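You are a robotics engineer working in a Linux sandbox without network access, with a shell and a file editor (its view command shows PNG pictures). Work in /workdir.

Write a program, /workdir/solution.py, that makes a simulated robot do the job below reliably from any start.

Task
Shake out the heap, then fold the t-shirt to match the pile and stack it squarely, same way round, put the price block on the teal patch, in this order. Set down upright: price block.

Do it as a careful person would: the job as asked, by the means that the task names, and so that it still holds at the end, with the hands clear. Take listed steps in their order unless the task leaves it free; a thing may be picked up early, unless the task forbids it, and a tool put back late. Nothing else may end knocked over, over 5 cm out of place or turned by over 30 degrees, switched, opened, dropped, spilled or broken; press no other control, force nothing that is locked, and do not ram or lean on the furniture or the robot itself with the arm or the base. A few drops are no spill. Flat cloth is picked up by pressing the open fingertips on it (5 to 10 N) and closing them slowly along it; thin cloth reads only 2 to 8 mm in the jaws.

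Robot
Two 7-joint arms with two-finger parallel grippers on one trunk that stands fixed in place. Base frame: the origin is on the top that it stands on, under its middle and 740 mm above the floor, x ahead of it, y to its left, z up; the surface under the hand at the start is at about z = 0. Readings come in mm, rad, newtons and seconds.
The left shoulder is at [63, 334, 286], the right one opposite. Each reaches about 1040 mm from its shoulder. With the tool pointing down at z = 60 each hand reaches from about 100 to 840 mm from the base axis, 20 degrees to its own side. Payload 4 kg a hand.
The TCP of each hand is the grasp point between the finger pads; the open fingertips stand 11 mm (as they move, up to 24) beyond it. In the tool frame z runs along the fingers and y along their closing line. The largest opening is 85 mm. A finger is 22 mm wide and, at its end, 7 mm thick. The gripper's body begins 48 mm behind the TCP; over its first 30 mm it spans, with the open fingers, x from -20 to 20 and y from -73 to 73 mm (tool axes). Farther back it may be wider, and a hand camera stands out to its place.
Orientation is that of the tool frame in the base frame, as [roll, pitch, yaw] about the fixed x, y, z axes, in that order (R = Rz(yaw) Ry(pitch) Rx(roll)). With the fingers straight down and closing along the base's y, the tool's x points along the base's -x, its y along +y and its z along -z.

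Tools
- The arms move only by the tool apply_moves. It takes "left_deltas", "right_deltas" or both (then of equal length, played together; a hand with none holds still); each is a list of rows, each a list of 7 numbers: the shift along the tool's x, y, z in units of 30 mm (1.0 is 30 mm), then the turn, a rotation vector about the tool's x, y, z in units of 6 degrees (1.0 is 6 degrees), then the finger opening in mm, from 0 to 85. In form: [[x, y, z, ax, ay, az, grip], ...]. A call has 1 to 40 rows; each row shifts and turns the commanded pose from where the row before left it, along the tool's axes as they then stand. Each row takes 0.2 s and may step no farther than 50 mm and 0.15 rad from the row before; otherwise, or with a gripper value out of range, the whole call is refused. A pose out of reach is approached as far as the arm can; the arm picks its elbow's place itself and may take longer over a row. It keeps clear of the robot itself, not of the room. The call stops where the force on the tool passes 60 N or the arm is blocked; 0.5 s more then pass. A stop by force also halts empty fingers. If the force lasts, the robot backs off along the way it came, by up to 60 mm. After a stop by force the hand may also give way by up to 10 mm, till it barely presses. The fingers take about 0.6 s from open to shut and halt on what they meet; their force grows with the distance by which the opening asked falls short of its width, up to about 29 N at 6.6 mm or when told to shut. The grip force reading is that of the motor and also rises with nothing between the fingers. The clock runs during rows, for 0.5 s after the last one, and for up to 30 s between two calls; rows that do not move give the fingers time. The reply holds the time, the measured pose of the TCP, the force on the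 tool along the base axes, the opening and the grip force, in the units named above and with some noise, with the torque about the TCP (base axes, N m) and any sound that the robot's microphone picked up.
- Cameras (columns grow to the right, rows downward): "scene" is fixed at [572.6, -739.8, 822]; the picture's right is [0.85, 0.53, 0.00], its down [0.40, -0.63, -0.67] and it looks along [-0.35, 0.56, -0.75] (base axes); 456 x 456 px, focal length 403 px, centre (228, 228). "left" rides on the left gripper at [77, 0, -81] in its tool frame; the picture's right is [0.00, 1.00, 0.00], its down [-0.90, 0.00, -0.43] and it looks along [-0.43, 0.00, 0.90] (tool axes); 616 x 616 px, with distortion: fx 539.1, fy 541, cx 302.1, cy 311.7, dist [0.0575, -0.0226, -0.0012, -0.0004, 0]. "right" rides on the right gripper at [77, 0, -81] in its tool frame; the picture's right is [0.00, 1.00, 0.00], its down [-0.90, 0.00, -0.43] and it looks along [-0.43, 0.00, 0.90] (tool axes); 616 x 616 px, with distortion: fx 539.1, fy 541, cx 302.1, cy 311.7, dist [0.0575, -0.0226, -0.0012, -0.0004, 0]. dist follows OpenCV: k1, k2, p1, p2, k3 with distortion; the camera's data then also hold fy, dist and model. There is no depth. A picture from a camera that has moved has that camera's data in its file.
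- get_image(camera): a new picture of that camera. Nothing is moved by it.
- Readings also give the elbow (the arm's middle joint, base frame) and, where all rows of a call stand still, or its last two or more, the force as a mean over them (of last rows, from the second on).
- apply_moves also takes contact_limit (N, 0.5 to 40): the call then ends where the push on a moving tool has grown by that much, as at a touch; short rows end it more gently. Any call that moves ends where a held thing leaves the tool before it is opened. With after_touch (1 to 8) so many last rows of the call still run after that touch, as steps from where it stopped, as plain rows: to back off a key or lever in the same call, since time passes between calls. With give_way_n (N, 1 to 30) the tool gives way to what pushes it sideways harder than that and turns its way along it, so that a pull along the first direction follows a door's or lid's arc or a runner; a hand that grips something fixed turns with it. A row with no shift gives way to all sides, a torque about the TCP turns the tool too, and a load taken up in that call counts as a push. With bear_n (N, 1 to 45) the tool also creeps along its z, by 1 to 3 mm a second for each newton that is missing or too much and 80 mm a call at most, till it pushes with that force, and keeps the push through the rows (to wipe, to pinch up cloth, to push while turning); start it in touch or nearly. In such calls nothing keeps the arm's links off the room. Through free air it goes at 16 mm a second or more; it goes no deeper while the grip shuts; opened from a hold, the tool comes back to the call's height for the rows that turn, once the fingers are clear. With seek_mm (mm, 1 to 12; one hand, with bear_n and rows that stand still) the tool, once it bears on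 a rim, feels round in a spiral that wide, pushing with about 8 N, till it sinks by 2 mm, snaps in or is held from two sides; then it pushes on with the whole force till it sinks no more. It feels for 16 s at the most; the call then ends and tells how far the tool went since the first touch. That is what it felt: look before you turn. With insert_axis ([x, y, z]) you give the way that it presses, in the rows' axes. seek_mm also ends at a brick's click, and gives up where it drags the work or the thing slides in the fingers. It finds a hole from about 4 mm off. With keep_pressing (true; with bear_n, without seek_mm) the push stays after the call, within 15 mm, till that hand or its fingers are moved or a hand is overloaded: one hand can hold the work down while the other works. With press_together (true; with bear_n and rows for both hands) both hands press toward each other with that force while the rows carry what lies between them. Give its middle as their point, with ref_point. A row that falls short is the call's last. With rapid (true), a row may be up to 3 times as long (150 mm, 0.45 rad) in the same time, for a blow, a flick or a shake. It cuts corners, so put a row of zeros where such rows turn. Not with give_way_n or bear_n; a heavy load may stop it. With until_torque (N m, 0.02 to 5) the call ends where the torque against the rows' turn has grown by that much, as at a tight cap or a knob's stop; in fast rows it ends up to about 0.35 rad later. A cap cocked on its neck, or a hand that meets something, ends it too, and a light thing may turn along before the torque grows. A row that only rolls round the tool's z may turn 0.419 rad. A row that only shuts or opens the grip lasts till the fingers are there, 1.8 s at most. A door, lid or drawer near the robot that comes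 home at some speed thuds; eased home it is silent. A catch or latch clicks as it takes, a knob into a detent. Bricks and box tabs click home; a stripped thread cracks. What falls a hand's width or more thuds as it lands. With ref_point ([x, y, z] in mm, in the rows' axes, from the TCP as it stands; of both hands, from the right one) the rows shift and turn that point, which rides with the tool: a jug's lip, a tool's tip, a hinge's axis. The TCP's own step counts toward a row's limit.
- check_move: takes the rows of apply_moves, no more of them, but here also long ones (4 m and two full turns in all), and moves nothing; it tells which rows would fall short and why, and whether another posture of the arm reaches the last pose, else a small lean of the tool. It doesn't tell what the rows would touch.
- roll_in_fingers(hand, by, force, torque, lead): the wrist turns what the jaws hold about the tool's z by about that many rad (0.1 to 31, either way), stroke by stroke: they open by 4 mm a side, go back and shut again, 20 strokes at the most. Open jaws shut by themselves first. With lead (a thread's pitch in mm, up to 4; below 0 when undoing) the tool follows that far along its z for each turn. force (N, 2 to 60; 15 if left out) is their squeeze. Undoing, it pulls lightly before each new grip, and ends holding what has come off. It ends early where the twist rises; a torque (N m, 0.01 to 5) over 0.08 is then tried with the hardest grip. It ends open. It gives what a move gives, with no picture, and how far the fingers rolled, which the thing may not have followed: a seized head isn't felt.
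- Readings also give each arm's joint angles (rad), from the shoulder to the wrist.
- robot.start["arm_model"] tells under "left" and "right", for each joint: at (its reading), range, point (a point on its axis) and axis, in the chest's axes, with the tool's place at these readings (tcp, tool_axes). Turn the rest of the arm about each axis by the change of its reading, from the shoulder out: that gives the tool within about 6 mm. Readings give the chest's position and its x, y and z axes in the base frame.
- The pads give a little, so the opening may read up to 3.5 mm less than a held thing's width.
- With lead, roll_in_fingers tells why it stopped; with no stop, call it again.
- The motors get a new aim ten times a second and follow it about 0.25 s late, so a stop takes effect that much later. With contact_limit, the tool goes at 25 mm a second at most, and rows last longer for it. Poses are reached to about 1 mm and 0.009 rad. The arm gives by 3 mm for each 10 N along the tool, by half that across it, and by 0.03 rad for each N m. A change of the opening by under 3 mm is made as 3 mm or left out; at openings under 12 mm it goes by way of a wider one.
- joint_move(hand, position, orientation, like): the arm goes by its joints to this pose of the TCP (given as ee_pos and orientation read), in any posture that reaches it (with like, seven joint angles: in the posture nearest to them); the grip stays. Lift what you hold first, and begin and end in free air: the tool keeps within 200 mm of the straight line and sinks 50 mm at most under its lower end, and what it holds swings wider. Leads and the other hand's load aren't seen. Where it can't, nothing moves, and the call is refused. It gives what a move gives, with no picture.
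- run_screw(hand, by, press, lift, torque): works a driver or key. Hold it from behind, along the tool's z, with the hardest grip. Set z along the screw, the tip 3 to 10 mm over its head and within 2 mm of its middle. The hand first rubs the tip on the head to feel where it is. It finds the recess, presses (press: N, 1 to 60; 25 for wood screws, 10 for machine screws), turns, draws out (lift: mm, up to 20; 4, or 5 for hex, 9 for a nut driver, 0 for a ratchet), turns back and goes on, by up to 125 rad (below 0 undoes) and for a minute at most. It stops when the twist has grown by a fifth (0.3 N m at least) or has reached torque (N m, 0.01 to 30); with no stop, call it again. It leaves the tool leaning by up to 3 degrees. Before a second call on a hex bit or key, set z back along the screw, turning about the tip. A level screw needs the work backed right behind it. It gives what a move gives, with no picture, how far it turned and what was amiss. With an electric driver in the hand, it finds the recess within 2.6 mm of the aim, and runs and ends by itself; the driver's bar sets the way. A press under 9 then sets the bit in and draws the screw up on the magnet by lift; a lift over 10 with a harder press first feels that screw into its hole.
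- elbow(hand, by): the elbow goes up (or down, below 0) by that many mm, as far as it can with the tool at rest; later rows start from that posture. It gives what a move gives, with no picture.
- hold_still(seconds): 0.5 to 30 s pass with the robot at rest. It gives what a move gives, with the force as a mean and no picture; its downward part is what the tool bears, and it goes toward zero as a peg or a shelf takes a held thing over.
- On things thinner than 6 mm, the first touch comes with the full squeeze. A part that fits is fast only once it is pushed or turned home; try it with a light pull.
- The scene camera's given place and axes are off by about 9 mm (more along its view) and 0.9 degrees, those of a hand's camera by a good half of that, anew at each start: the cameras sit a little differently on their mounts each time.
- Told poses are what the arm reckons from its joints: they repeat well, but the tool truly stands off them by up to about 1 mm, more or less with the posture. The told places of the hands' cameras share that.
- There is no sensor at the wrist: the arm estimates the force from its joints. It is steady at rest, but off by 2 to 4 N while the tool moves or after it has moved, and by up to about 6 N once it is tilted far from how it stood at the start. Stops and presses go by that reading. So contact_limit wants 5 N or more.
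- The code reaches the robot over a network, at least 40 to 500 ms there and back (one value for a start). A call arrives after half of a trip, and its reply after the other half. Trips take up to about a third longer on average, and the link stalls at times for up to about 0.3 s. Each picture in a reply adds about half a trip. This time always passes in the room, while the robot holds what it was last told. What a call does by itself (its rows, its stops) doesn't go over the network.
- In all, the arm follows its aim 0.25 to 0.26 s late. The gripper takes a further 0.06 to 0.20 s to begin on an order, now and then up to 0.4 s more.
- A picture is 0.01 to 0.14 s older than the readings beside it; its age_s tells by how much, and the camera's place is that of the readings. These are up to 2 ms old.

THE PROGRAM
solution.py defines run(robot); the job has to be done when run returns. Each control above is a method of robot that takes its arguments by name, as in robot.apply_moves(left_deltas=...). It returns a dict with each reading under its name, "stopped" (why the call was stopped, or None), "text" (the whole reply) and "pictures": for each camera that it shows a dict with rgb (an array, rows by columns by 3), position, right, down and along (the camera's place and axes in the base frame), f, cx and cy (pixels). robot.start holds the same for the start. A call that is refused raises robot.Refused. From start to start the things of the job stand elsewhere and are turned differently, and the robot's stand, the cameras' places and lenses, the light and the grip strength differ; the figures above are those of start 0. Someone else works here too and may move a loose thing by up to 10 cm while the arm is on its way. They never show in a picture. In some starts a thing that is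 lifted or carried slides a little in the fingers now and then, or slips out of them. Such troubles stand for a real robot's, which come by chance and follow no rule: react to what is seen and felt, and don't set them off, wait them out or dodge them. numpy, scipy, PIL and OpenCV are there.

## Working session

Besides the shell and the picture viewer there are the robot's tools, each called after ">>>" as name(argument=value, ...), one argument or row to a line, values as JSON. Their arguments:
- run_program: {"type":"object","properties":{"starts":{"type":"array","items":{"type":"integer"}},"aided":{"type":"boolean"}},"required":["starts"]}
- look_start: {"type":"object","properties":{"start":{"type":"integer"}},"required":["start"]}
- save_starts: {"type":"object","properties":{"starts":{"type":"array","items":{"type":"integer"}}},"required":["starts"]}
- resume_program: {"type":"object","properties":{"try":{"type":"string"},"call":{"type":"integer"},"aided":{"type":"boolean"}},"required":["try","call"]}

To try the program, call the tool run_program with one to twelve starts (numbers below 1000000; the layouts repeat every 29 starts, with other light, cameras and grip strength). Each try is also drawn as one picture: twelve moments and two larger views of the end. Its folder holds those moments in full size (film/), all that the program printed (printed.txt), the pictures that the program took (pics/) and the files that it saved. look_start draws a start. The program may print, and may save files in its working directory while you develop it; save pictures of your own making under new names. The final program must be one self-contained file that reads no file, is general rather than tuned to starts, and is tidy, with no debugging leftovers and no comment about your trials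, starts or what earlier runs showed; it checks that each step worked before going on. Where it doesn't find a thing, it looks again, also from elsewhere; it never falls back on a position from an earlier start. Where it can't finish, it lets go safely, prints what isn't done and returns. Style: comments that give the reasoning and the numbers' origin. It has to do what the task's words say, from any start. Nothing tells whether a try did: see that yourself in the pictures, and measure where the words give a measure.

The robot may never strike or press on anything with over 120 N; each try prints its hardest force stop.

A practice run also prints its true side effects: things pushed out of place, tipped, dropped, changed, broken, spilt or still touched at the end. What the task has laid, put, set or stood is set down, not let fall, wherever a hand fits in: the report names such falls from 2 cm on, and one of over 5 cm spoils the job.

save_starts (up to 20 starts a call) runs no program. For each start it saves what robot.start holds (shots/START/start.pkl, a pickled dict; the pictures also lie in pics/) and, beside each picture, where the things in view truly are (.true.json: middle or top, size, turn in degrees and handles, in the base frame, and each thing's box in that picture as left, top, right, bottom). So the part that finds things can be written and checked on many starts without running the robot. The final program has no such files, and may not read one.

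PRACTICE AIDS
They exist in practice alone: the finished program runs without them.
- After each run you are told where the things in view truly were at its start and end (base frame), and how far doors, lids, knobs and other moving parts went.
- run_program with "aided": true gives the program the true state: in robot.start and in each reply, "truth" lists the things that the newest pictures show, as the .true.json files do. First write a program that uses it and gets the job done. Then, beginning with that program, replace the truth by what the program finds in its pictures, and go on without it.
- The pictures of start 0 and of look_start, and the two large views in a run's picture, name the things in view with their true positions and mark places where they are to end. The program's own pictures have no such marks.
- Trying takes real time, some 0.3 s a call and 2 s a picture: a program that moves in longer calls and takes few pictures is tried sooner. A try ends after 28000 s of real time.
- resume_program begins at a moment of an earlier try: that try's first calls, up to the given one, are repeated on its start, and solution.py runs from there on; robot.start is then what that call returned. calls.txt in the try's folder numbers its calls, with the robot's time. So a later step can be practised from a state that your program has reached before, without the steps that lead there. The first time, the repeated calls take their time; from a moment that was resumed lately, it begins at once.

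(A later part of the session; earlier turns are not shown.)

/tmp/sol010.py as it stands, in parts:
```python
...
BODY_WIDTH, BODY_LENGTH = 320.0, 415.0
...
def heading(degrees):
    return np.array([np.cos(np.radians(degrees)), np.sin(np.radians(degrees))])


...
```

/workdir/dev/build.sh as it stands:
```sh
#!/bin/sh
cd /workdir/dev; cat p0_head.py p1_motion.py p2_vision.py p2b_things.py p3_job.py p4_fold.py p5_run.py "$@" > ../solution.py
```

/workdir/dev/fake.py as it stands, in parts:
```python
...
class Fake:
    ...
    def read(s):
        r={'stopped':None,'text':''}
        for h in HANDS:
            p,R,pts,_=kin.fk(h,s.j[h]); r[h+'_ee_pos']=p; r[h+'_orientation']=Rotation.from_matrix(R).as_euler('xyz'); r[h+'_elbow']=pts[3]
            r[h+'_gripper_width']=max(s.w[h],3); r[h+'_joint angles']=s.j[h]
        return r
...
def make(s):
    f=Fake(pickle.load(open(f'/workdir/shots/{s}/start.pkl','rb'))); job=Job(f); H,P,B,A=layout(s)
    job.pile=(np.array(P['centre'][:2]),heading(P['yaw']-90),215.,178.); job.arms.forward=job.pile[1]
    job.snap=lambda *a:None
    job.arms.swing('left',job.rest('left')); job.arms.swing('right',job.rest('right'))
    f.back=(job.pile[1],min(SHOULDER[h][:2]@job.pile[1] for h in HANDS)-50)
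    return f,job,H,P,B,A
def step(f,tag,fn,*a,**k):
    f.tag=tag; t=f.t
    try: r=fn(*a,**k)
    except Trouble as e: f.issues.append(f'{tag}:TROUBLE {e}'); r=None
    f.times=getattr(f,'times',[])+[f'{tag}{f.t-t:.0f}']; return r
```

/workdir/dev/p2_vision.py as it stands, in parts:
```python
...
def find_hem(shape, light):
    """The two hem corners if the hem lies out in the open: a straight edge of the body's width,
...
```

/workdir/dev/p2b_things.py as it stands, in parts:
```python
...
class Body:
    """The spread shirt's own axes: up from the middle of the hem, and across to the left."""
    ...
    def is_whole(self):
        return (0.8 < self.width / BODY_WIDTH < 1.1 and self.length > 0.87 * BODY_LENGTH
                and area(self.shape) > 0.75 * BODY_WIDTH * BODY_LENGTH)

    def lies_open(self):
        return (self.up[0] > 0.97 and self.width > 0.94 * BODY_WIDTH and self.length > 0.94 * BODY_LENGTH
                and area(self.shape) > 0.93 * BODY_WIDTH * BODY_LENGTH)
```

```bash
cd /workdir; cat dev/p3_job.py
```

```text
# ---------------------------------------------------------------------------
# The job
# ---------------------------------------------------------------------------

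PILE_TOP, BOARD_TOP, BLOCK_TOP = 46.0, 6.0, 34.0
PINCH_OPENING, PINCH_FORCE = 36.0, 7.0
CLEAR = 125.0  # a TCP this high keeps the fingertips above the heap, the pile and the block
# Where the left camera looks for a thing that is not where it was first sought.
LOOKOUTS = [(350, 80), (450, -50), (450, 230), (250, 250), (250, -50), (250, 420)]
# The same for the loose shirt, as steps ahead of the pile and to its left.
SHIRT_LOOKOUTS = [(-50, -620), (50, -380), (150, -650), (-200, -620), (-150, -300), (100, -150)]


class Job:
    def __init__(self, robot):
        self.robot, self.arms = robot, Arms(robot)
        self.grey, self.mount = {}, {hand: np.zeros(6) for hand in HANDS}
        self.pile = self.spot = self.edge = self.shirt_at = None

    # ----- looking

    def rest(self, hand):
        """Where a hand waits: the left one ahead of its shoulder, the right one beyond the work."""
        forward = self.arms.forward
        if hand == "left":
            return np.array([*(SHOULDER[hand][:2] + 370 * forward), 330, 150 + bearing(forward), 0, 0])
        place = SHOULDER[hand][:2] + 370 * forward if self.spot is None else self.spot + [230, -330]
        return np.array([*place, 330, 150, 0, 0])

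    def travel(self, goals):
        """Move empty hands through free air: together if they can, else one after the other."""
        arms = self.arms
        arms.to({h: shifted(arms.end[h], z=CLEAR - arms.end[h][2]) for h in goals if arms.end[h][2] < CLEAR - 10})
        try:
            arms.to(goals, 85).play()
        except Trouble:
            for hand, pose in goals.items():
                try:
                    arms.to({hand: pose}, 85).play()
                except Trouble:
                    arms.swing(hand, pose)
        arms.raise_elbows()

    def look(self, hand, target, distance=620.0, height=4.0, yaw=None):
        """Look down at the target, with the other hand out of the way."""
        yaw = {"left": 130.0, "right": 165.0}[hand] if yaw is None else yaw
        aside = self.arms.within_reach(OTHER[hand], self.rest(OTHER[hand]))
        self.travel({OTHER[hand]: aside,
                     hand: self.arms.view_pose(hand, np.array([*target, height]), distance, yaw, aside)})
        return self.snap(hand, height)

    def snap(self, hand, height):
        picture = self.robot.get_image(camera=hand)["pictures"][hand]
        view = View(remounted(picture, self.mount[hand]), self.grey.get(hand), height)
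        self.grey.setdefault(hand, view.grey)
        return view

    def seek(self, finder, what, height, first, distance):
        for target in [first] + LOOKOUTS:
            try:
                found = finder(self.look("left", target, distance, height))
            except Trouble:
                continue
            if found is not None:
                return found
        raise Trouble(f"the {what} is not to be seen")

    def loose_cloth(self, view):
        centre, along, length, width = self.pile
        return view.garments(view.covered_by(box(centre, along, length + 26, width + 26), PILE_TOP + 4))

    def find_shirt(self, distance=660.0):
        """The loose shirt's shape, from a picture that shows all of it if there is such a one."""
        centre, along = self.pile[:2]
        targets = [self.shirt_at] + [centre + a * along + b * left_of(along) for a, b in SHIRT_LOOKOUTS]
        best, closer_looks = None, 0
        while targets:
            target = targets.pop(0)
            try:
                view = self.look("right", target + [0.09 * distance, 0], distance)  # the picture ends sooner ahead
            except Trouble:
                continue
            shapes = self.loose_cloth(view)
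            if shapes:
                best, cells = (shapes[0], view), MAP_XY[shapes[0]]
                self.shirt_at = (cells.min(0) + cells.max(0)) / 2
                off_aim = np.linalg.norm(self.shirt_at - target)
                if off_aim < (130 if view.whole(shapes[0]) else 25) or closer_looks == 2:
                    break
                targets, closer_looks = [self.shirt_at], closer_looks + 1
        if best is None:
            raise Trouble("the shirt is not to be seen")
        return best

    # ----- getting to know the table

    def survey(self):
        """The arms start in all sorts of postures, and the pile tells how the table stands."""
        arms = self.arms
        arms.swing("left", arms.view_pose("left", np.array([*LOOKOUTS[0], 0]), 620, 130, arms.pose["right"]))
        pile = find_pile(self.snap("left", PILE_TOP))
        if pile is not None:
            arms.forward = pile[1]
        arms.swing("right", self.rest("right"))
        patch, _ = self.seek(find_patch, "teal patch", BOARD_TOP, LOOKOUTS[0] if pile is None else pile[0], 620)
        self.calibrate("left", patch)
        self.pile = self.seek(find_pile, "pile", PILE_TOP, patch - 130 * arms.forward, 480)
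        arms.forward = self.pile[1]
        self.calibrate("right", patch)
        self.choose_spot()

    def calibrate(self, hand, patch):
        """Sight the patch from near and far, from two sides and in several parts of the picture."""
        sightings = []
        for yaw, distance, aside in ((110, 560, 150), (110, 560, -150), (110, 300, 0),
                                     (230, 300, 0), (230, 560, -150), (230, 560, 150)):
            try:
                view = self.look(hand, patch + aside * heading(yaw + 90), distance, BOARD_TOP, yaw)
            except Trouble:
                continue
            found = find_patch(view)
            if found:
                sightings.append((view.picture, found[0]))
        if len(sightings) >= 3:
            self.mount[hand] = mount_error(sightings, BOARD_TOP)

    def choose_spot(self):
        """Find where the spread shirt fits, its hem toward the robot and near to both arms."""
        free, seen = np.zeros(MAP_SHAPE, bool), np.zeros(MAP_SHAPE, bool)
        centre, along, length, width = self.pile
        for step in (250, 560):
            self.shirt_at = centre + 50 * along - step * left_of(along)
            view = self.look("right", self.shirt_at, 660)
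            free, seen = free | view.table, seen | view.seen
            for shape in self.loose_cloth(view)[:1]:
                free, self.shirt_at = free | grown(shape, 8), middle(shape)
        free = morph(free, cv2.MORPH_CLOSE, 6)
        # Lying on the board or the pile is worse than overhanging the table's edge.
        near_pile = grown(polygon(box(centre, along, length, width)), 125)
        total = cv2.integral(np.where(free, 0, np.where(seen, 1, 0.2)) * np.where(near_pile, 4, 1)) * CELL ** 2
        best = None
        for x, y in itertools.product(range(136, 400, 4), range(-560, -40, 4)):
            corners = np.array([[x - 10, y - 270], [x + BODY_LENGTH + 10, y + 270]])
            (i0, j0), (i1, j1) = ((corners - MAP_CORNER) / CELL).astype(int)
            cost = (total[i1, j1] - total[i0, j1] - total[i1, j0] + total[i0, j0]) / 100 + 0.4 * (abs(x - 230) - y)
            if best is None or cost < best[0]:
                best = cost, np.array([x, y], float)
        self.spot = best[1]
        ahead, lanes = self.spot[0] + np.arange(200.0, 500, CELL), self.spot[1] + np.arange(-150.0, 151, 30)
        self.edge = ahead[0] + CELL * np.median(value_at(free, np.stack(np.meshgrid(ahead, lanes), -1)).sum(1))

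    # ----- handling cloth

    def pinch(self, grips, strictness=0.25, height=0.0, opening=PINCH_OPENING):
        """Press the open fingertips on the cloth and close them slowly along it.
        A grip is a point and the line along which to close, which matters little at a tip."""
        arms = self.arms
        poses = best_together({hand: arms.pinch_poses(hand, np.array([*point, height]), closing, strictness)
                               for hand, (point, closing) in grips.items()})
        aside = {hand: self.rest(hand) for hand in HANDS if hand not in grips}
        above = {hand: shifted(pose, z=CLEAR - TIP) for hand, pose in poses.items()}
        self.travel({**aside, **dict(sorted(above.items(), reverse=True))})
        arms.to(above, opening, exact=True)
        arms.to({h: shifted(pose, z=4) for h, pose in poses.items()}, step=30, exact=True).play()
        arms.fingers(poses, *np.linspace(opening, 0, int(round(opening / 12)) + 1), 0)
        arms.play(guarded=True, bear_n=PINCH_FORCE)
        self.check_hold(poses)

    def check_hold(self, hands):
        for hand in hands:
            if self.arms.width(hand) < 0.8:
                raise Trouble(f"the {hand} hand holds no cloth")

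    def held_at(self, hand):
        pose = self.arms.end[hand]
        return pose[:3] + TIP * pointing(pose[4:])

    def carry(self, points, z, step=48.0):
        """Queue a move that brings each hand's fingertips to its point, at this height.
        Two hands turn with the line between them."""
        arms, both = self.arms, len(points) == 2
        start = {hand: self.held_at(hand) for hand in points}
        way = {hand: np.array([*point, z]) - start[hand] for hand, point in points.items()}
        legs = int(max(np.linalg.norm(leg) for leg in way.values()) // (3 * step)) + 1
        for leg in range(1, legs + 1):
            tips, turn = {hand: start[hand] + way[hand] * leg / legs for hand in points}, 0.0
            if both:
                turn = bearing(tips["left"] - tips["right"]) - bearing(self.held_at("left") - self.held_at("right"))
            yaws = {hand: np.clip(arms.end[hand][3] + (turn + 180) % 360 - 180, 60, 260) for hand in points}
            leans = LEANS[(LEANS % 6 == 0).all(1)] if both else LEANS
            poses = best_together({h: arms.tip_poses(h, tips[h], yaws[h], leans, 150) for h in points})
            arms.to(poses, step=step, exact=both)

    def release(self, hands, onward=None):
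        """Let go and lift the hands. Given a way onward, the fingers first wipe the pinched edge flat."""
        arms = self.arms
        if onward is not None and self.style == "P":
            arms.play()
            arms.fingers(hands, 0, 15, PINCH_OPENING, PINCH_OPENING).play(guarded=True, bear_n=5)
        elif onward is not None:
            arms.fingers(hands, 14, 14, 14)
            arms.to({hand: shifted(arms.end[hand], *(36 * onward)) for hand in hands}, step=12, exact=True)
        else:
            arms.fingers(hands, 15, PINCH_OPENING, PINCH_OPENING)
        arms.to({hand: shifted(arms.end[hand], z=30) for hand in hands}, PINCH_OPENING, step=15, exact=True)
        self.carry({hand: self.held_at(hand)[:2] for hand in hands}, max(self.held_at(hand)[2] for hand in hands) + 70)
        arms.play()

    def shake(self, hands):
        """Toward the robot and back, since the arms are near the end of their reach."""
        arms = self.arms
        rest = {hand: arms.end[hand] for hand in hands}
        for swing in (-80, 0) * 3:
            arms.to({hand: shifted(pose, x=swing) for hand, pose in rest.items()}, step=140, turn=20, exact=True)
        arms.play(guarded=True, rapid=True)
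        self.check_hold(hands)

    def let_go(self):
        """Lay whatever is still held on the bare table, open the hands and lift them."""
        arms = self.arms
        arms.forget()
        holding = [hand for hand in HANDS if arms.grip[hand] == 0 and arms.width(hand) >= 0.8]
        for hand in set(HANDS) - set(holding):
            if arms.pose[hand][2] < CLEAR or arms.grip[hand] == 0:
                self.release([hand])
        if holding and max(self.held_at(hand)[2] for hand in holding) > 30:
            self.travel({hand: self.rest(hand) for hand in HANDS if hand not in holding})
            places = np.array([self.held_at(hand) for hand in holding])
            lanes = places[:, 1] - places[:, 1].mean() + self.spot[1] + 100 * (holding == ["left"])
            z = max(places[:, 2].max(), 330)
            self.carry({hand: place[:2] for hand, place in zip(holding, places)}, z)
            for ahead, z in ((290, z), (60, 8)):
                self.carry({hand: np.array([self.spot[0] + ahead, y]) for hand, y in zip(holding, lanes)}, z)
            self.shirt_at = self.spot + [200, 0]
        if holding:
            self.release(holding)

    # ----- shaking out

    def shake_out(self):
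        """Bring the shirt to lie open, face down, with its hem toward the robot.

        Hung from one tip, the shirt's lowest point is the tip diagonally opposite. Held by these two
        and drawn over the table, it shows a third. Held by two neighbouring tips it shows the hem,
        and by the hem's corners it is spread out."""
        held, misses = [], 0
        for _ in range(16):
            shape, view = self.find_shirt()
            body = self.find_body(shape, view, held)
            misses = misses + 1 if body is None else 0
            if body is not None:
                face_up = area(shape & view.teal) > 600
                if body.lies_open() and not face_up:
                    return body
                held = self.spread_body(body, face_up)
            elif not held or misses > 6:
                held, misses = self.hang_from(self.heap_tip()), 1
            else:
                held = self.spread(*self.next_tips(shape, held, crosswise=misses % 2 == 1))
        raise Trouble("the shirt would not lie open")

    @staticmethod
    def find_body(shape, view, held):
        hem = find_hem(shape, view.light)
        if hem is not None:
            return Body(shape, *hem)
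        if len(held) == 2 and abs(np.linalg.norm(held[0] - held[1]) - 0.87 * BODY_WIDTH) < 45:
            body = Body(shape, *held)  # a rolled hem is hard to see, but the hands have just laid it
            return body if body.is_whole() else None
        return None

    def spread_body(self, body, face_up):
        """Take the hem's corners so that the shirt comes to lie face down."""
        shape = body.shape
        # With the hem far and the shoulders flopped over the print, one can only try.
        face_up = face_up or (body.up[0] < -0.5 and not body.is_whole())
        sides = (-1, 1) if face_up else (1, -1)
        grips = [(body.corner(shape, side) + 10 * body.up - 17 * side * left_of(body.up), body.up) for side in sides]
        if grips[0][0][1] > grips[1][0][1] - 120:
            return self.spread(*grips, hem=True)
        # The arms would cross. Held by one side first, the shirt comes to lie sideways.
        outward = sides[1] * left_of(body.up)
        sleeve = tip_of(shape, lambda p: np.where(body.own(p)[:, 0] > 200, p @ (outward + 0.3 * body.up), -np.inf))
        return self.spread(grips[1], sleeve)

    def heap_tip(self):
        """The tip that stands out most, on the side toward the pile. Raised folds seem to shift
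        between two views, and so drop out of what the views have in common."""
        toward = unit(self.pile[0] - self.shirt_at)
        aside = self.look("right", self.shirt_at + 130 * toward, 660)
        shape, _ = self.find_shirt(480)
        for other in self.loose_cloth(aside)[:1]:
            common = blobs(shape & (other | ~aside.seen), 0.7 * area(shape))
            shape = common[0] if common else shape
        off_core = np.minimum(distance_to(morph(shape, cv2.MORPH_OPEN, 45)), 200)
        return tip_of(shape, lambda p: value_at(off_core, p) + 0.8 * p @ toward)

    @staticmethod
    def next_tips(shape, held, crosswise):
        """The grips for the left and the right hand, given the one or two points last held."""
        left = tip_of(shape, lambda p: p[:, 1] - 0.5 * np.abs(p[:, 0] - held[0][0]))
        if len(held) == 1:
            return left, tip_of(shape, lambda p: np.linalg.norm(p - held[0], axis=1))
        right = tip_of(shape, lambda p: -p[:, 1] - 0.5 * np.abs(p[:, 0] - held[1][0]))
        x, y = (held[0] + held[1]) / 2
        far_left, far_right = (tip_of(shape, lambda p: p[:, 0] + side * 0.6 * p[:, 1]) for side in (1, -1))
        if not crosswise and min(far_left[0][0], far_right[0][0]) > x + 180 and far_left[0][1] - far_right[0][1] > 190:
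            return far_left, far_right
        far = tip_of(shape, lambda p: p[:, 0] + 0.35 * np.abs(p[:, 1] - y))
        if far[0][1] < y:
            return (left, far) if crosswise else (far, right)
        return (far, right) if crosswise else (left, far)

    def hang_from(self, grip):
        """Shake the shirt by one tip and lay it out to the left, that tip first."""
        self.pinch({"right": grip})
        end = self.spot + [190, 220]
        start = end - [0, 560]
        self.carry({"right": 0.7 * grip[0] + 0.3 * start}, 180)
        self.carry({"right": start + [40, 0]}, 520)
        self.arms.play()
        self.shake(["right"])
        for back, z in ((330, 240), (120, 60), (0, 5)):
            self.carry({"right": end - [0, back]}, z)
        self.release(["right"])
        self.shirt_at = self.spot + [190, 0]
        return [end]

    def spread(self, left, right, hem=False):
        """Shake the shirt between both hands and draw it over the table's edge toward the robot,
        which smooths it."""
        self.pinch({"left": left, "right": right}, 0.8 if hem else 0.25)
        centre, half = (left[0] + right[0]) / 2, (left[0] - right[0]) / 2
        half *= 1 - (1 if hem else 6) / np.linalg.norm(half)  # pinches across a tip take up some cloth
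        self.carry({"left": centre + half, "right": centre - half}, 100)

        def line(x):
            return {hand: np.array([x, self.spot[1] + side * np.linalg.norm(half)]) for hand, side in zip(HANDS, (1, -1))}

        x = self.spot[0] + 22
        far = min(self.edge, x + 470)
        self.carry(line(far - 100), 435)
        self.arms.play()
        self.shake(HANDS)
        if far == self.edge:
            way = (far + 60, 425), (far + 60, 110), (far - 60, 40), (x + 50, 25), (x, 5)
        else:
            way = (far - 10, 430), (far - 230, 150), (x + 60, 35), (x, 5)
        for ahead, z in way:
            self.carry(line(ahead), z)
        self.release(HANDS, np.array([-1.0, 0]) if hem else None)
        self.shirt_at = self.spot + [210, 0]
        return list(line(x).values())
```

```bash
cd /workdir; cat dev/p4_fold.py dev/p5_run.py; cat dev/tail_log.py dev/tail_dev.py dev/e8.py; head -c 600 dev/ids.py
```

```text
    # ----- folding

    def turn_over(self, grips, targets, landing=8.0):
        """Carry the gripped edge over to its targets. A fold rolls on at the lightest pull but never
        back, so the path stays under the 45 degree slope that ends at the target."""
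        self.pinch(grips, 0.8)
        ways = {hand: targets[hand] - grips[hand][0] for hand in grips}
        far = min(np.linalg.norm(way) for way in ways.values())
        top = (0.8 * far - 20) / 1.7
        for done, z in ((top, landing + 10 + 0.9 * top), (far - 12, landing + 2), (far, landing)):
            self.carry({hand: grips[hand][0] + done / far * ways[hand] for hand in grips}, z, 32)
        self.release(grips, unit(sum(ways.values())))

    def brush_out(self, body, side):
        """Rake a sleeve that has flopped onto the back outward, just above the flat cloth."""
        arms, outward = self.arms, side * left_of(body.up)
        pose = best_together({"right": arms.pinch_poses("right", np.array([*body.place(295, side * 85), 6]), body.up, 0.8)})
        self.travel({"left": self.rest("left"), "right": shifted(pose["right"], z=CLEAR - TIP)})
        arms.to({"right": shifted(pose["right"], z=40)}, 36).to(pose, step=20)
        self.carry({"right": body.place(295, side * 250)}, 6, 25)
        self.carry({"right": body.place(295, side * 260)}, 100)
        arms.play()

    def fold_sleeve(self, body, shape, side, line):
        outward = side * left_of(body.up)
        end = furthest(shape, outward + 0.15 * body.up, lambda p: body.own(p)[:, 0] > 230)
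        point = middle(shape & (np.linalg.norm(MAP_XY - (end - 18 * outward), axis=-1) < 26))
        point += outward * ((end - point) @ outward - 11)
        up, across = body.own(point)
        self.turn_over({"right": (point, outward)}, {"right": body.place(up, side * (2 * line + self.slack) - across)})

    def fold_corner(self, body, shape, side, line):
        outward = side * left_of(body.up)
        point = furthest(shape, outward - 0.5 * body.up, lambda p: body.own(p)[:, 0] < 130) - 11 * outward + 15 * body.up
        target = body.place(15, side * (2 * line + self.slack - (body.width / 2 - 11)))
        self.turn_over({"right": (point, outward)}, {"right": target})

    def fold_sides(self, body):
        """Fold each sleeve and each hem corner onto the back, to the pile's width."""
        shape, line = body.shape, self.pile[3] / 2 + 3
        if self.brush:
            flopped = [side for side in (1, -1) if (side * body.own(outline(shape))[:, 1]).max() < 222]
            for side in flopped:
                self.brush_out(body, side)
            if flopped:
                shape, _ = self.find_shirt()
        for fold in (self.fold_corner, self.fold_sleeve) if self.hem_first else (self.fold_sleeve, self.fold_corner):
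            for side in (1, -1):
                fold(body, shape, side, line - 5 * (fold == self.fold_corner))
            shape, _ = self.find_shirt()
        return shape

    @staticmethod
    def end_grips(body, shape, end, inset):
        """Grips near the corners of the far (1) or near (-1) edge."""
        up, across = body.own(outline(shape)).T
        behind = (end * up).max() - end * up
        sides = across[(behind > 35) & (behind < 70)]
        centre, half = (sides.max() + sides.min()) / 2, max(np.ptp(sides) / 2 - 24, 62)
        grips = {}
        for hand, lane in zip(HANDS, (centre + half, centre - half)):
            edge = (end * up)[np.abs(across - lane) < 6]
            if not len(edge):
                raise Trouble("the folded shirt has lost its shape")
            grips[hand] = body.place(end * (edge.max() - inset), lane), body.up
        return grips

    def on_table(self, grips, opening):
        """The grips moved back, if need be, till the outer finger has the table under it."""
        return {hand: (point - closing * max(0, point[0] + opening / 2 - self.edge), closing)
                for hand, (point, closing) in grips.items()}

    def fold_across(self, body, shape, end):
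        grips, others = self.end_grips(body, shape, end, 11), self.end_grips(body, shape, -end, 24)
        way = sum(others[hand][0] - grips[hand][0] for hand in HANDS) / 2
        moved = self.on_table(grips, PINCH_OPENING)
        self.turn_over(moved, {hand: 2 * grips[hand][0] + way - moved[hand][0] for hand in HANDS}, 12)
        return self.find_shirt()[0]

    def stack(self, body, shape, end, opening=50.0):
        grips = self.on_table(self.end_grips(body, shape, end, 17), opening)
        up = end * body.own(outline(shape))[:, 0]
        start = (grips["left"][0] + grips["right"][0]) / 2
        half = np.linalg.norm(grips["left"][0] - start)
        hanging = end * body.own(start)[0] - opening / 2 - up.min()
        centre, along, _, _ = self.pile
        self.pinch(grips, 0.8, 4, opening)

        def line(place, forward):
            return {hand: place + side * half * left_of(forward) for hand, side in zip(HANDS, (1, -1))}

        high = PILE_TOP + hanging + 45
        self.carry(line(start - end * 0.3 * hanging * body.up, body.up), 0.6 * hanging, 32)
        self.carry(line(start - end * 0.7 * hanging * body.up, body.up), high, 32)
        last = centre + (np.ptp(up) / 2 - hanging - 6) * along
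        self.carry(line(last + (hanging + 20) * along, along), high)
        self.arms.fingers(HANDS, 0, 0, 0, 0, 0).play()
        self.check_hold(HANDS)
        for ahead, z in ((hanging + 20, hanging + 12), (0.6 * hanging + 15, 0.6 * hanging), (25, 22), (0, 10)):
            self.carry(line(last + ahead * along, along), PILE_TOP + z, 25)
        self.release(HANDS, -along)
    # ----- the price block

    def set_block(self):
        patch = self.seek(find_patch, "teal patch", BOARD_TOP, self.pile[0] + 120 * self.pile[1], 420)
        near = patch[0] + 150 * left_of(self.pile[1])
        for _ in range(6):
            near, along = self.seek(find_block, "price block", BLOCK_TOP, near, 480)
            yaw = (bearing(along) - 10) % 180 + 100
            block = find_block(self.look("left", near, 270, BLOCK_TOP, yaw))
            if block is None:
                continue
            # The patch is 12 mm wider than the block on each side.
            if np.linalg.norm(block[0] - patch[0]) < 7 and abs(block[1] @ patch[1]) > 0.98:
                return
            try:
                self.move_block(block, patch)
                near = patch[0]
            except Trouble:
                self.arms.fingers(["left"], 72, 72, 72).play()
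        raise Trouble("the price block is not on the teal patch")

    def move_block(self, block, patch):
        """Take the block by its ends and carry it just clear of the board, where a slip does no harm."""
        arms = self.arms
        yaw = (bearing(block[1]) - 10) % 180 + 100
        turn = (bearing(patch[1]) - bearing(block[1]) + 90) % 180 - 90
        height = BLOCK_TOP - 3  # the fingertips then end 10 mm above the table

        def at(place, z, yaw, tilt):
            return np.array([*place, z, yaw, *(tilt * heading(yaw))])

        # The tool keeps one tilt throughout, so that the block stays upright.
        def cost(tilt):
            ends = at(block[0], height, yaw, tilt), at(patch[0], height, yaw + turn, tilt)
            return 5 * sum(arms.strain("left", end[:3], end[3], end[4:]) for end in ends) + abs(tilt)

        tilt = min(range(-30, 31, 2), key=cost)
        arms.to({"left": at(block[0], BLOCK_TOP + 30, yaw, tilt)}, 72).play()
        arms.to({"left": at(block[0], height, yaw, tilt)}, step=5).play(guarded=True, contact_limit=8)
        if arms.pose["left"][2] > height + 5:
            raise Trouble("the fingers met something")
        arms.fingers(["left"], 56, 48, 40, 40).play()
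        if not 44 < arms.width("left") < 54:
            raise Trouble("the block is not in the fingers")
        # Round the pile: first out to the patch's distance, then sideways.
        corner = block[0] + self.pile[1] * max(0, (patch[0] - block[0]) @ self.pile[1])
        for place, heading_then in ((block[0], yaw), (corner, yaw), (patch[0], yaw + turn)):
            arms.to({"left": at(place, height + BOARD_TOP + 10, heading_then, tilt)}, step=25)
        arms.play()
        arms.to({"left": at(patch[0], height - 1, yaw + turn, tilt)}, step=1.5).play(guarded=True, contact_limit=6)
        arms.fingers(["left"], 50, 60, 72, 72).to({"left": shifted(arms.end["left"], z=70)}, step=25).play()



# ======================= development only =======================
import time as _time, os as _os
_T0 = _time.time()
def log(*a):
    with open('log.txt', 'a') as f: print(*a, file=f)
def I(v): return [int(round(float(x))) for x in v]
class Proxy:
    def __init__(s, r):
        s.r, s.start, s.Refused, s.n, s.truth, s.pics = r, r.start, r.Refused, 0, r.start.get('truth'), 0
    def thing(s, name):
        return [t for t in s.truth or [] if name in t['name']]
    def __getattr__(s, name):
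        def call(**kw):
            import sys
            who = [f.f_code.co_name for f in (sys._getframe(k) for k in range(1, 6) if k < len(__import__('inspect').stack(0)))
                   if f.f_code.co_name not in ('_call', 'play')][:2]
            rep = getattr(s.r, name)(**kw)
            if name != 'check_move': s.n += 1
            n = len(kw.get('left_deltas') or kw.get('right_deltas') or [])
            o = {k: v for k, v in kw.items() if 'deltas' not in k and k not in ('position','orientation','like')}
            parts = []
            if 'left_ee_pos' in rep:
                for h in HANDS:
                    if h + '_deltas' in kw or name != 'apply_moves':
                        a = Arms.__new__(Arms); a.pose = {}; a._take(rep)
                        parts.append(f"{h[0].upper()}{I(a.pose[h])} f{I(rep[h + '_force'])} w={rep[h + '_gripper_width']} e{int(rep[h + '_elbow'][2])}")
            extra = [l[:160] for l in rep.get('text', '').split('\n') if l and ':' not in l[:26] and 'allow a turn' not in l and not l.startswith('stopped') and l != 'taken' and 'so far' not in l]
            log(f"#{s.n} [{_time.time() - _T0:4.0f}s t={rep.get('time')}] {'<'.join(who)} {n or name} {o or ''} {(rep.get('stopped') or '')[:90]}", *parts, *extra)
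            if rep.get('truth'):
                s.truth = rep['truth']
                for t in s.truth:
                    if 'neck' in t and name == 'get_image':
                        log('      ', [I(c) for c in t['own_corners']], 'neck', I(t['neck']), 'open', t['lies_open'], 'top', t['top_z'])
            return rep
        return call

import traceback as _tb, pickle as _pk
def crop(view,centre,half,marks=(),shape=None,scale=1.5):
    im=np.clip(view.rgb,0,255).astype(np.uint8)[...,::-1]
    i,j=((np.array(centre)-MAP_CORNER)/CELL).astype(int); h=int(half/CELL)
    im=np.pad(im,((h,h),(h,h),(0,0)))[i:i+2*h,j:j+2*h]; im=cv2.resize(im,None,fx=scale,fy=scale,interpolation=cv2.INTER_CUBIC)
    px=lambda p:tuple(int(v) for v in (((np.array(p[:2])-MAP_CORNER)/CELL-[i-h,j-h]+.5)*scale)[::-1])
    for p,d in marks:
        cv2.line(im,px(p-18*d),px(p+18*d),(0,0,255),1,cv2.LINE_AA); cv2.circle(im,px(p),2,(0,0,255),-1)
    return im[::-1,::-1].copy()
class Late(BaseException): pass
class DevJob(Job):
    k=0; last=None; limit=5000; opt={}
    def save(s,tag,marks=()):
        view,c,k=s.last; cv2.imwrite(f'v{k:02d}.png',crop(view,c,330,marks))
    def find_shirt(s,*a,**k):
        shape,view=super().find_shirt(*a,**k)
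        s.k+=1; s.last=view,s.shirt_at.copy(),s.k; s.save('')
        _pk.dump((view.picture,view.grey,np.packbits(shape)),open(f'v{s.k:02d}.pkl','wb'))
        log(f'   == v{s.k:02d} area {area(shape):.0f} at {I(s.shirt_at)} whole {view.whole(shape)}'); s.marks=[]
        if _time.time()-_T0>s.limit: raise Late()
        return shape,view
    def pinch(s,grips,*a,**k):
        s.marks=getattr(s,'marks',[])+list(grips.values())
        if s.last: s.save('',s.marks)
        log('   == pinch',{h:(I(p),I([bearing(d)])) for h,(p,d) in grips.items()})
        return super().pinch(grips,*a,**k)
    def scene(s,tag):
        p=s.robot.get_image(camera='scene')['pictures']['scene']
        cv2.imwrite(f's{s.robot.n:03d}_{tag}.png',p['rgb'][...,::-1])
    def shake(s,hands):
        super().shake(hands); s.scene('shaken')
    def state(s):
        return {k:getattr(s,k) for k in ('grey','mount','pile','spot','edge','shirt_at')}
    def top(s,tag):
        v=s.look('left',s.pile[0],480,60.); cv2.imwrite(tag+'.png',crop(v,s.pile[0],200,scale=2.5))
        _pk.dump((v.picture,v.grey),open(tag+'.pkl','wb'))
# style, brush, hem_first, end
VAR={0:('W',1,0,-1),2:('W',1,0,1),3:('P',1,1,1),4:('W',0,1,1),5:('P',0,0,-1),7:('W',1,1,-1),8:('P',1,0,1),11:('P',1,1,-1),1:('W',1,1,1),12:('W',0,0,-1),21:('P',0,0,1),24:('W',1,0,1)}
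class DevJob2(DevJob):
    def check_hold(s,hands):
        import sys
        if sys._getframe(1).f_code.co_name=='stack': s.scene('hanging')
        super().check_hold(hands)
    def shake(s,hands):
        Job.shake(s,hands)
        if len(hands)==2 and abs(np.linalg.norm(s.held_at('left')-s.held_at('right'))-280)<40: s.scene('shaken')
def run(robot):
    r=Proxy(robot); job=DevJob2(r); job.limit=3300; job.slack=34.
    job.style,job.brush,job.hem_first,end=v=VAR.get(start_id(robot),('W',1,0,1)); print(v)
    try:
        job.survey(); _pk.dump(job.state(),open('state.pkl','wb'))
        log('   == pile',I(job.pile[0]),round(bearing(job.pile[1]),1),I(job.pile[2:]),'spot',I(job.spot),'edge',job.edge)
        for _ in range(3):
            try:
                body=job.shake_out(); break
            except Trouble as e:
                log('   == TROUBLE',e); print('trouble',r.n,e); job.let_go()
        else: return
        print('open at',r.n,I(body.origin),round(bearing(body.up),1),I([body.width,body.length]),body.collar)
        job.limit=4500
        shape=job.fold_sides(body); print('sides at',r.n)
        shape=job.fold_across(body,shape,end); print('across at',r.n)
        job.stack(body,shape,-end); print('stacked at',r.n)
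        job.top('top'); job.scene('end')
    except (Exception,Late) as e:
        print('ended',r.n,repr(e)); log(_tb.format_exc())
START_IDS={6548: 0, 6557: 1, 12410: 2, 2969: 3, 19029: 4, 22059: 5, 10903: 6, 18113: 7, 5290: 8, 7777: 9, 18175: 10, 17243: 11, 9825: 12, 8211: 13, 17864: 14, 18105: 15, 19127: 16, 12620: 17, 18434: 18, 29537: 19, 6327: 20, 12553: 21, 19005: 22, 5915: 23, 13118: 24, 17156: 25, 26249: 26, 18277: 27, 6938: 28, 3152: 29, 12238: 30, 9508: 31, 18901: 32, 18174: 33, 19129: 34, 7892: 35, 18600: 36, 19013: 37, 9146: 38, 19527: 39}
def start_id(robot): return START_IDS.get(int(round(robot.start["pictures"]["scene"]["position"].sum()*10)),-1)
```

```bash
cd /workdir; cat dev/fake.py dev/off.py; cat /tmp/t3.py; cat /tmp/t6.py; cat dev/sheet.py dev/mont.py; ls; ls runs 2>/dev/null | tail -20
```

```text
exec(open('/workdir/dev/off.py').read())
import kin,pickle
class Fake:
    class Refused(Exception): pass
    def __init__(s,st,verbose=False):
        s.j={h:np.array(st[h+'_joint angles']) for h in HANDS}; s.w={h:85. for h in HANDS}; s.t=0; s.n=0; s.issues=[]; s.mingap=999; s.v=verbose
        s.start=s.read(); s.tag=''; s.back=None; s.minback=999
    def read(s):
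        r={'stopped':None,'text':''}
        for h in HANDS:
            p,R,pts,_=kin.fk(h,s.j[h]); r[h+'_ee_pos']=p; r[h+'_orientation']=Rotation.from_matrix(R).as_euler('xyz'); r[h+'_elbow']=pts[3]
            r[h+'_gripper_width']=max(s.w[h],3); r[h+'_joint angles']=s.j[h]
        return r
    def gap(s):
        A=[]
        for h in HANDS:
            p,R,pts,_=kin.fk(h,s.j[h]); L=np.vstack([np.linspace(SHOULDER[h]*[1,1,0],SHOULDER[h],6),np.linspace(SHOULDER[h],pts[3],8),np.linspace(pts[3],p-310*R[:,2],7)])
            A.append((np.vstack([L,p+HAND_BALLS[:,:3]@R.T]),np.r_[np.full(len(L),50.),HAND_BALLS[:,3]]))
            if s.back is not None:
                P,r=A[-1]; b=((P[7:,:2]@s.back[0])-r[7:]).min()-s.back[1]
                if b<s.minback: s.minback=b; s.backtag=s.tag
            P,r=A[-1]; post=(np.hypot(P[:,0],P[:,1])-r).min()-25
            if post<10: s.issues.append(f'{s.tag}:post{h[0]}{post:.0f}')
        (a,ra),(b,rb)=A; return (np.linalg.norm(a[:,None]-b,axis=-1)-ra[:,None]-rb).min()
    def apply_moves(s,**kw):
        s.n+=1; H=[h for h in HANDS if h+'_deltas' in kw]; cur={h:kin.fk(h,s.j[h])[:2] for h in H}
        N=len(kw[H[0]+'_deltas']); assert 1<=N<=40; s.t+=.8
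        for i in range(N):
            dt=.2; bad=False
            for h in H:
                d=np.array(kw[h+'_deltas'][i]); p,R=cur[h]; p=p+R@d[:3]*30; R=R@Rotation.from_rotvec(np.radians(d[3:6]*6)).as_matrix(); cur[h]=p,R
                j,e=kin.ik(h,s.j[h],p,R); dt=max(dt,np.abs(j-s.j[h]).max()/1.0); s.j[h]=j; s.w[h]=d[6]
                if e>4: s.issues.append(f'{s.tag}:short {h} {np.round(p)} {np.round(np.degrees(j))}'); bad=True
            s.t+=dt; g=s.gap()
            if g<s.mingap: s.mingap,s.gaptag=g,s.tag
            if bad: break
        if 'bear_n' in kw: s.t+=1.5
        return s.read()
    def joint_move(s,hand,position,orientation,like):
        s.j[hand],e=kin.ik(hand,like,np.array(position),Rotation.from_euler('xyz',orientation).as_matrix(),its=100); s.t+=5
        if s.tag: s.issues.append(s.tag+':swing')
        return s.read()
    def elbow(s,hand,by):
        p,R,pts,_=kin.fk(hand,s.j[hand]); j=s.j[hand].copy(); s.t+=1.5; s.issues.append(s.tag+':elbow'+hand[0])
        for _ in range(30):
            c=j.copy(); c[2]-=np.clip(c[2],-.1,.1); c,e=kin.ik(hand,c,p,R)
            if e>1: break
            j=c
        s.j[hand]=j; return s.read()
def layout(s):
    T=json.load(open(f'/workdir/shots/{s}/pics/000_scene.true.json'))['things']
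    P=max([t for t in T if 'folded' in t['name']],key=lambda t:t['centre'][2]); B=[t for t in T if 'block' in t['name']][0]; A=[t for t in T if 'teal' in t['name']][0]
    return T[0],P,B,A
def make(s):
    f=Fake(pickle.load(open(f'/workdir/shots/{s}/start.pkl','rb'))); job=Job(f); H,P,B,A=layout(s)
    job.pile=(np.array(P['centre'][:2]),heading(P['yaw']-90),215.,178.); job.arms.forward=job.pile[1]
    job.snap=lambda *a:None
    job.arms.swing('left',job.rest('left')); job.arms.swing('right',job.rest('right'))
    f.back=(job.pile[1],min(SHOULDER[h][:2]@job.pile[1] for h in HANDS)-50)
    return f,job,H,P,B,A
def step(f,tag,fn,*a,**k):
    f.tag=tag; t=f.t
    try: r=fn(*a,**k)
    except Trouble as e: f.issues.append(f'{tag}:TROUBLE {e}'); r=None
    f.times=getattr(f,'times',[])+[f'{tag}{f.t-t:.0f}']; return r
import sys,glob,json; sys.path.insert(0,'/workdir/dev')
exec(''.join(open('/workdir/dev/'+f).read() for f in ['p0_head.py','p1_motion.py','p2_vision.py','p2b_things.py','p3_job.py','p4_fold.py','p5_run.py']))
from vis0 import load
def crop(view,centre,half,marks=(),shape=None,scale=2):
    im=np.clip(view.rgb,0,255).astype(np.uint8)[...,::-1]
    i,j=((np.array(centre)-MAP_CORNER)/CELL).astype(int); h=int(half/CELL)
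    im=np.pad(im,((h,h),(h,h),(0,0)))[i:i+2*h,j:j+2*h]; im=cv2.resize(im,None,fx=scale,fy=scale,interpolation=cv2.INTER_CUBIC)
    px=lambda p:tuple(int(v) for v in (((np.array(p[:2])-MAP_CORNER)/CELL-[i-h,j-h]+.5)*scale)[::-1])
    if shape is not None:
        for p in outline(shape): cv2.circle(im,px(p),0,(255,0,0))
    for p,c in marks: cv2.circle(im,px(p),4,c,-1)
    return im[::-1,::-1].copy()
def sheet(ims,cols,out='/workdir/tmp/m.png'):
    H=max(i.shape[0] for i in ims); W=max(i.shape[1] for i in ims)
    M=np.zeros((H*((len(ims)+cols-1)//cols),W*cols,3),np.uint8)
    for k,i in enumerate(ims): M[H*(k//cols):H*(k//cols)+i.shape[0],W*(k%cols):W*(k%cols)+i.shape[1]]=i
    cv2.imwrite(out,M)
def label(im,t): cv2.putText(im,str(t),(4,14),0,0.5,(0,0,255),1,cv2.LINE_AA); return im
exec(open('/workdir/dev/fake.py').read())
import time
for s in [int(a) for a in sys.argv[1:]]:
    f,job,H,P,B,A=make(s); t0=time.time()
    for h in HANDS:
        for yaw, distance, aside in ((110, 560, 150), (110, 560, -150), (110, 300, 0),(230, 300, 0), (230, 560, -150), (230, 560, 150)):
            step(f,'cal'+h[0],job.look,h,np.array(A['top'][:2])+aside*heading(yaw+90),distance,6,yaw)
    f.times=[]
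    job.edge=B['centre'][0]+56; job.edge=524 if job.edge<540 else 570 if job.edge<585 else 624
    job.spot=np.array([max(136,job.edge-425),P['centre'][1]-388])
    if s==10: job.spot,job.edge=np.array([248.,-204]),724
    S=job.spot; X,Y=np.array([1.,0]),np.array([0,1.])
    step(f,'look',job.look,'right',H['centre'][:2],660); step(f,'look',job.look,'right',H['centre'][:2],480)
    step(f,'cone',job.hang_from,(np.array(H['own_corners'][2][:2]),job.pile[1]))
    step(f,'look',job.look,'right',job.shirt_at,660)
    step(f,'pair',job.spread,(S+[190,215],X),(S+[200,-220],X))
    step(f,'look',job.look,'right',job.shirt_at,660)
    step(f,'pair2',job.spread,(S+[12,235],X),(S+[300,-110],Y))
    step(f,'look',job.look,'right',job.shirt_at,660)
    step(f,'hem',job.spread,(S+[290,148],heading(-45)),(S+[290,-148],heading(45)))
    step(f,'look',job.look,'right',job.shirt_at,660)
    pts=[(0,160),(280,160),(260,205),(330,245),(395,95),(415,55),(400,0)]; pts+= [(u,-v) for u,v in pts[-2::-1]]
    shape=polygon(S+np.array(pts)); body=Body(shape,S+[0,160],S-[0,160])
    strip=polygon(S+np.array([(0,80),(395,92),(415,55),(400,0),(415,-55),(395,-92),(0,-80)]))
    half=polygon(S+np.array([(0,160),(280,92),(395,92),(415,55),(400,0),(415,-55),(395,-92),(280,-92),(0,-160)]))
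    seq=[half,strip]
    def fs(*a): job.look('right',job.shirt_at,660); return seq.pop(0),None
    job.find_shirt=fs
    step(f,'sides',job.fold_sides,body)
    for end in (-1,1):
        pk=strip&((MAP_XY[...,0]>S[0]+200) if end<0 else polygon(S+box(np.array([100,0]),X,215,180)-0*S)); seq.append(pk)
        step(f,f'across{end}_',job.fold_across,body,strip,end)
        step(f,f'stack{end}_',job.stack,body,pk,-end)
        step(f,'look',job.look,'left',job.pile[0],480,60)
        step(f,'look',job.look,'right',job.shirt_at,660)
    print(s,f'gap {f.mingap:.0f}@{f.gaptag} back {f.minback:.0f}@{f.backtag} cpu {time.time()-t0:.0f}',list(dict.fromkeys(f.issues)))
print(*f.times)
exec(open('/workdir/dev/fake.py').read())
import os,warnings
# decisions of the shake-out on the pictures of run 010
ims=[]
for s,ks in ((2,[3,4,5,6]),(3,[4,5,6,9,10]),(1,[4,6]),(8,[6,7,8]),(7,[7,9,11,12,13,19]),(21,[4,5,6,9,17,20]),(5,[4,5,7,8]),(11,[4,6]),(24,[4,6]),(0,[12]),(4,[6])):
    d=f'/workdir/runs/010_start{s}/'; st=pickle.load(open(d+'state.pkl','rb'))
    job=Job.__new__(Job); job.__dict__.update(st); lg=open(d+'log.txt').read()
    for k in ks:
        p,g,_=pickle.load(open(d+f'v{k:02d}.pkl','rb')); v=View(p,g); shape=job.loose_cloth(v)[0]
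        import re
        m=re.findall(r'call<release[^\n]* L\[(-?\d+), (-?\d+),[^\n]* R\[(-?\d+), (-?\d+),',lg[:lg.index(f'== v{k:02d}')])
        held=[np.array(m[-1][:2],float),np.array(m[-1][2:],float)] if k>3 else [job.spot+[190,220]]
        body=job.find_body(shape,v,held); job.spread=lambda l,r,hem=False:(l,r,hem)
        if body is not None:
            fu=area(shape&v.teal)>600; l,r,hem=job.spread_body(body,fu); t=f'{"OPEN" if body.lies_open() and not fu else "hem" if hem else "side"} {body.width:.0f} {body.length:.0f} {body.collar and round(body.collar)}'; marks=[(l[0],(255,0,0)),(r[0],(0,0,255))]
        else:
            l,r=job.next_tips(shape,held,True); marks=[(l[0],(255,0,0)),(r[0],(0,0,255))]; t='tips'
            l,r=job.next_tips(shape,held,False); marks+=[(l[0]+[6,0],(255,255,0)),(r[0]+[6,0],(255,0,255))]
        ims.append(label(cv2.resize(crop(v,middle(shape),310,marks,None,1),(240,240),interpolation=cv2.INTER_AREA),f'{s}/{k} {t}'))
sheet(ims,8)
import sys,glob,cv2,numpy as np
# sheet.py RUN SIZE COLS start[:from-to]...
run,size,cols=sys.argv[1],int(sys.argv[2]),int(sys.argv[3]); rows=[]
for a in sys.argv[4:]:
    s,_,rg=a.partition(':'); fs=sorted(glob.glob(f'/workdir/runs/{run}_start{s}/v[0-9]*.png'))+sorted(glob.glob(f'/workdir/runs/{run}_start{s}/top*.png'))
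    if rg: lo,hi=[int(x) if x else None for x in rg.split(',')]; fs=fs[lo:hi]
    ims=[]
    for f in fs:
        im=cv2.resize(cv2.imread(f),(size,size),interpolation=cv2.INTER_AREA); cv2.putText(im,s+' '+f.split('/')[-1][:-4],(3,13),0,0.45,(255,0,0),1,cv2.LINE_AA); ims.append(im)
    while len(ims)%cols: ims.append(np.zeros((size,size,3),np.uint8))
    rows+=[np.hstack(ims[i:i+cols]) for i in range(0,len(ims),cols)]
cv2.imwrite('/workdir/tmp/m.png',np.vstack(rows))
import sys,cv2,numpy as np,os
def mont(files,out,cols=3,size=600):
    ims=[]
    for f in files:
        im=cv2.imread(f); s=size/max(im.shape[:2]); im=cv2.resize(im,None,fx=s,fy=s,interpolation=cv2.INTER_AREA if s<1 else cv2.INTER_CUBIC)
        cv2.putText(im,'/'.join(f.split('/')[1:2]+[os.path.basename(f)[:-4]]),(4,14),0,0.45,(0,0,255),1,cv2.LINE_AA); ims.append(im)
    H=max(i.shape[0] for i in ims); W=max(i.shape[1] for i in ims); cols=min(cols,len(ims))
    M=np.zeros((H*((len(ims)+cols-1)//cols),W*cols,3),np.uint8)
    for k,i in enumerate(ims): M[H*(k//cols):H*(k//cols)+i.shape[0],W*(k%cols):W*(k%cols)+i.shape[1]]=i
    cv2.imwrite(out,M)
if __name__=='__main__': mont(sys.argv[3:],'/workdir/tmp/m.png',int(sys.argv[1]),int(sys.argv[2]))
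dev
pics
runs
shots
solution.py
start0
tmp
009_start1
009_start10
009_start12
009_start21
009_start24
009_start39
010_start0
010_start1
010_start11
010_start12
010_start2
010_start21
010_start24
010_start3
010_start4
010_start5
010_start7
010_start8
011_start2
012_start12
```

```bash
cd /workdir; python3 - <<'E'
import re
p='dev/p3_job.py'; s=open(p).read()
old=s[s.index("    @staticmethod\n    def find_body"):s.index("    def spread_body")]
new='''    @staticmethod
    def find_body(shape, view, held):
        hem = find_hem(shape, view.light)
        if hem is not None and Body(shape, *hem).width < 1.1 * BODY_WIDTH:
            return Body(shape, *hem)
        if len(held) == 2 and abs(np.linalg.norm(held[0] - held[1]) - 0.87 * BODY_WIDTH) < 45:
            body = Body(shape, *held)  # a rolled hem is hard to see, but the hands have just laid it
            return body if body.is_whole() else None
        return None

'''
s=s.replace(old,new); open(p,'w').write(s)
p='dev/p2b_things.py'; s=open(p).read()
s=s.replace("self.width > 0.94 * BODY_WIDTH and self.length > 0.94 * BODY_LENGTH","self.width > 0.92 * BODY_WIDTH and self.length > 0.94 * BODY_LENGTH")
open(p,'w').write(s)
p='/tmp/t3.py'; s=open(p).read()
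s=s.replace("f,job,H,P,B,A=make(s); t0=time.time()","f,job,H,P,B,A=make(s); t0=time.time(); job.style='WP'[s%2]; job.brush=1; job.hem_first=s%3==0; job.slack=34.")
s=s.replace("(S+[290,-148],heading(45)))","(S+[290,-148],heading(45)),hem=True)")
s=s.replace("step(f,'sides',job.fold_sides,body)","step(f,'brush',job.brush_out,body,1); step(f,'brush',job.brush_out,body,-1)\n    step(f,'sides',job.fold_sides,body)")
open(p,'w').write(s)
E
(timeout 550 python3 /tmp/t3.py 0 2 3 4 5 7 > /tmp/o1.txt 2>&1 &  timeout 550 python3 /tmp/t3.py 8 11 1 12 21 24 > /tmp/o2.txt 2>&1; wait); cat /tmp/o1.txt /tmp/o2.txt
```

```text
0 gap 23@stack1_ back 2@hem cpu 21 ['calr:elbowr', 'pair:elbowr', 'pair2:elbowr', 'hem:elbowl', 'look:elbowr', 'sides:elbowr', 'stack-1_:elbowr', 'across1_:elbowl', 'across1_:short right [ 194. -341.   38.] [ -75.   72.  -82.  145.   64.   59. -147.]', 'across1_:TROUBLE the left hand fell short', 'stack1_:elbowr']
2 gap 3@hem back -40@across1_ cpu 21 ['calr:elbowr', 'pair:elbowr', 'pair2:elbowr', 'sides:elbowr', 'look:elbowl', 'across1_:elbowr']
3 gap 25@across-1_ back 4@look cpu 19 ['calr:elbowr', 'pair:elbowr', 'pair2:elbowr', 'hem:elbowl', 'sides:elbowr', 'stack-1_:elbowr']
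4 gap 21@across1_ back -31@across1_ cpu 18 ['calr:elbowr', 'cone:elbowr', 'pair2:elbowr', 'hem:elbowl', 'look:elbowr', 'across1_:elbowl', 'across1_:elbowr']
5 gap 23@stack1_ back 2@look cpu 15 ['calr:elbowr', 'pair:elbowr', 'hem:elbowl', 'hem:elbowr', 'sides:elbowr', 'across1_:elbowl']
7 gap 23@stack1_ back 6@call cpu 15 ['calr:elbowr', 'pair:elbowr', 'pair2:elbowr', 'hem:elbowl', 'sides:elbowr', 'across1_:elbowl', 'across1_:elbowr']
look4 look1 cone20 look3 pair24 look4 pair224 look4 hem26 look4 brush7 brush6 sides66 across-1_22 stack-1_23 look4 look3 across1_25 stack1_24 look4 look3
8 gap 8@across1_ back -67@across1_ cpu 22 ['calr:elbowr', 'pair:elbowr', 'pair2:elbowr', 'hem:elbowl', 'sides:elbowr', 'stack-1_:elbowl', 'across1_:postl10', 'across1_:postl-3', 'across1_:postl-11', 'across1_:postl-19', 'across1_:postl-27', 'across1_:postl-35', 'across1_:postl-38', 'across1_:postl-40', 'across1_:postl-12', 'across1_:postl1', 'across1_:elbowl', 'across1_:elbowr']
11 gap 24@across1_ back 4@pair2 cpu 21 ['calr:elbowr', 'pair:elbowr', 'hem:elbowl', 'hem:elbowr', 'sides:elbowr', 'across1_:elbowl', 'across1_:elbowr']
1 gap 18@across-1_ back -46@look cpu 19 ['hem:postl10', 'hem:postl-13', 'hem:postl-14', 'hem:postl-15', 'hem:postl-19', 'hem:postl-20', 'look:postl-10', 'look:postl9', 'look:elbowr', 'sides:elbowr', 'stack1_:postl1', 'stack1_:postl-13', 'stack1_:postl-17', 'stack1_:postl-10', 'stack1_:postl-7', 'stack1_:elbowl']
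12 gap 11@hem back 5@look cpu 20 ['calr:elbowr', 'cone:elbowr', 'look:elbowr', 'sides:elbowr', 'across1_:elbowr', 'across1_:postl10', 'across1_:postl-3', 'across1_:postl-15', 'across1_:postl-6', 'across1_:postl6', 'across1_:postl-1', 'across1_:postl-8', 'across1_:elbowl']
21 gap 16@across-1_ back -19@look cpu 14 ['calr:elbowr', 'cone:elbowr', 'look:elbowr', 'hem:elbowl', 'sides:elbowr', 'across-1_:elbowr', 'across1_:elbowl']
24 gap 30@stack1_ back 6@stack1_ cpu 15 ['calr:elbowr', 'pair:elbowr', 'hem:elbowl', 'hem:short right [ 190. -283.   31.] [ -17.   73.  -84.  145.   67.   76. -169.]', 'hem:TROUBLE the left hand fell short', 'look:elbowr', 'stack-1_:elbowl', 'stack-1_:elbowr', 'across1_:short right [ 191. -205.   37.] [  24.   31.  -26.  145.   40.   20. -175.]', 'across1_:TROUBLE the left hand fell short']
look3 look1 cone19 look3 pair24 look4 pair222 look5 hem24 look6 brush7 brush6 sides50 across-1_21 stack-1_24 look6 look3 across1_15 stack1_19 look8 look3
```

```bash
cd /workdir; dev/build.sh tail_log.py ids.py tail_dev.py e8.py; python3 -c "import ast;ast.parse(open('solution.py').read())"
```

```text
(no output)
```

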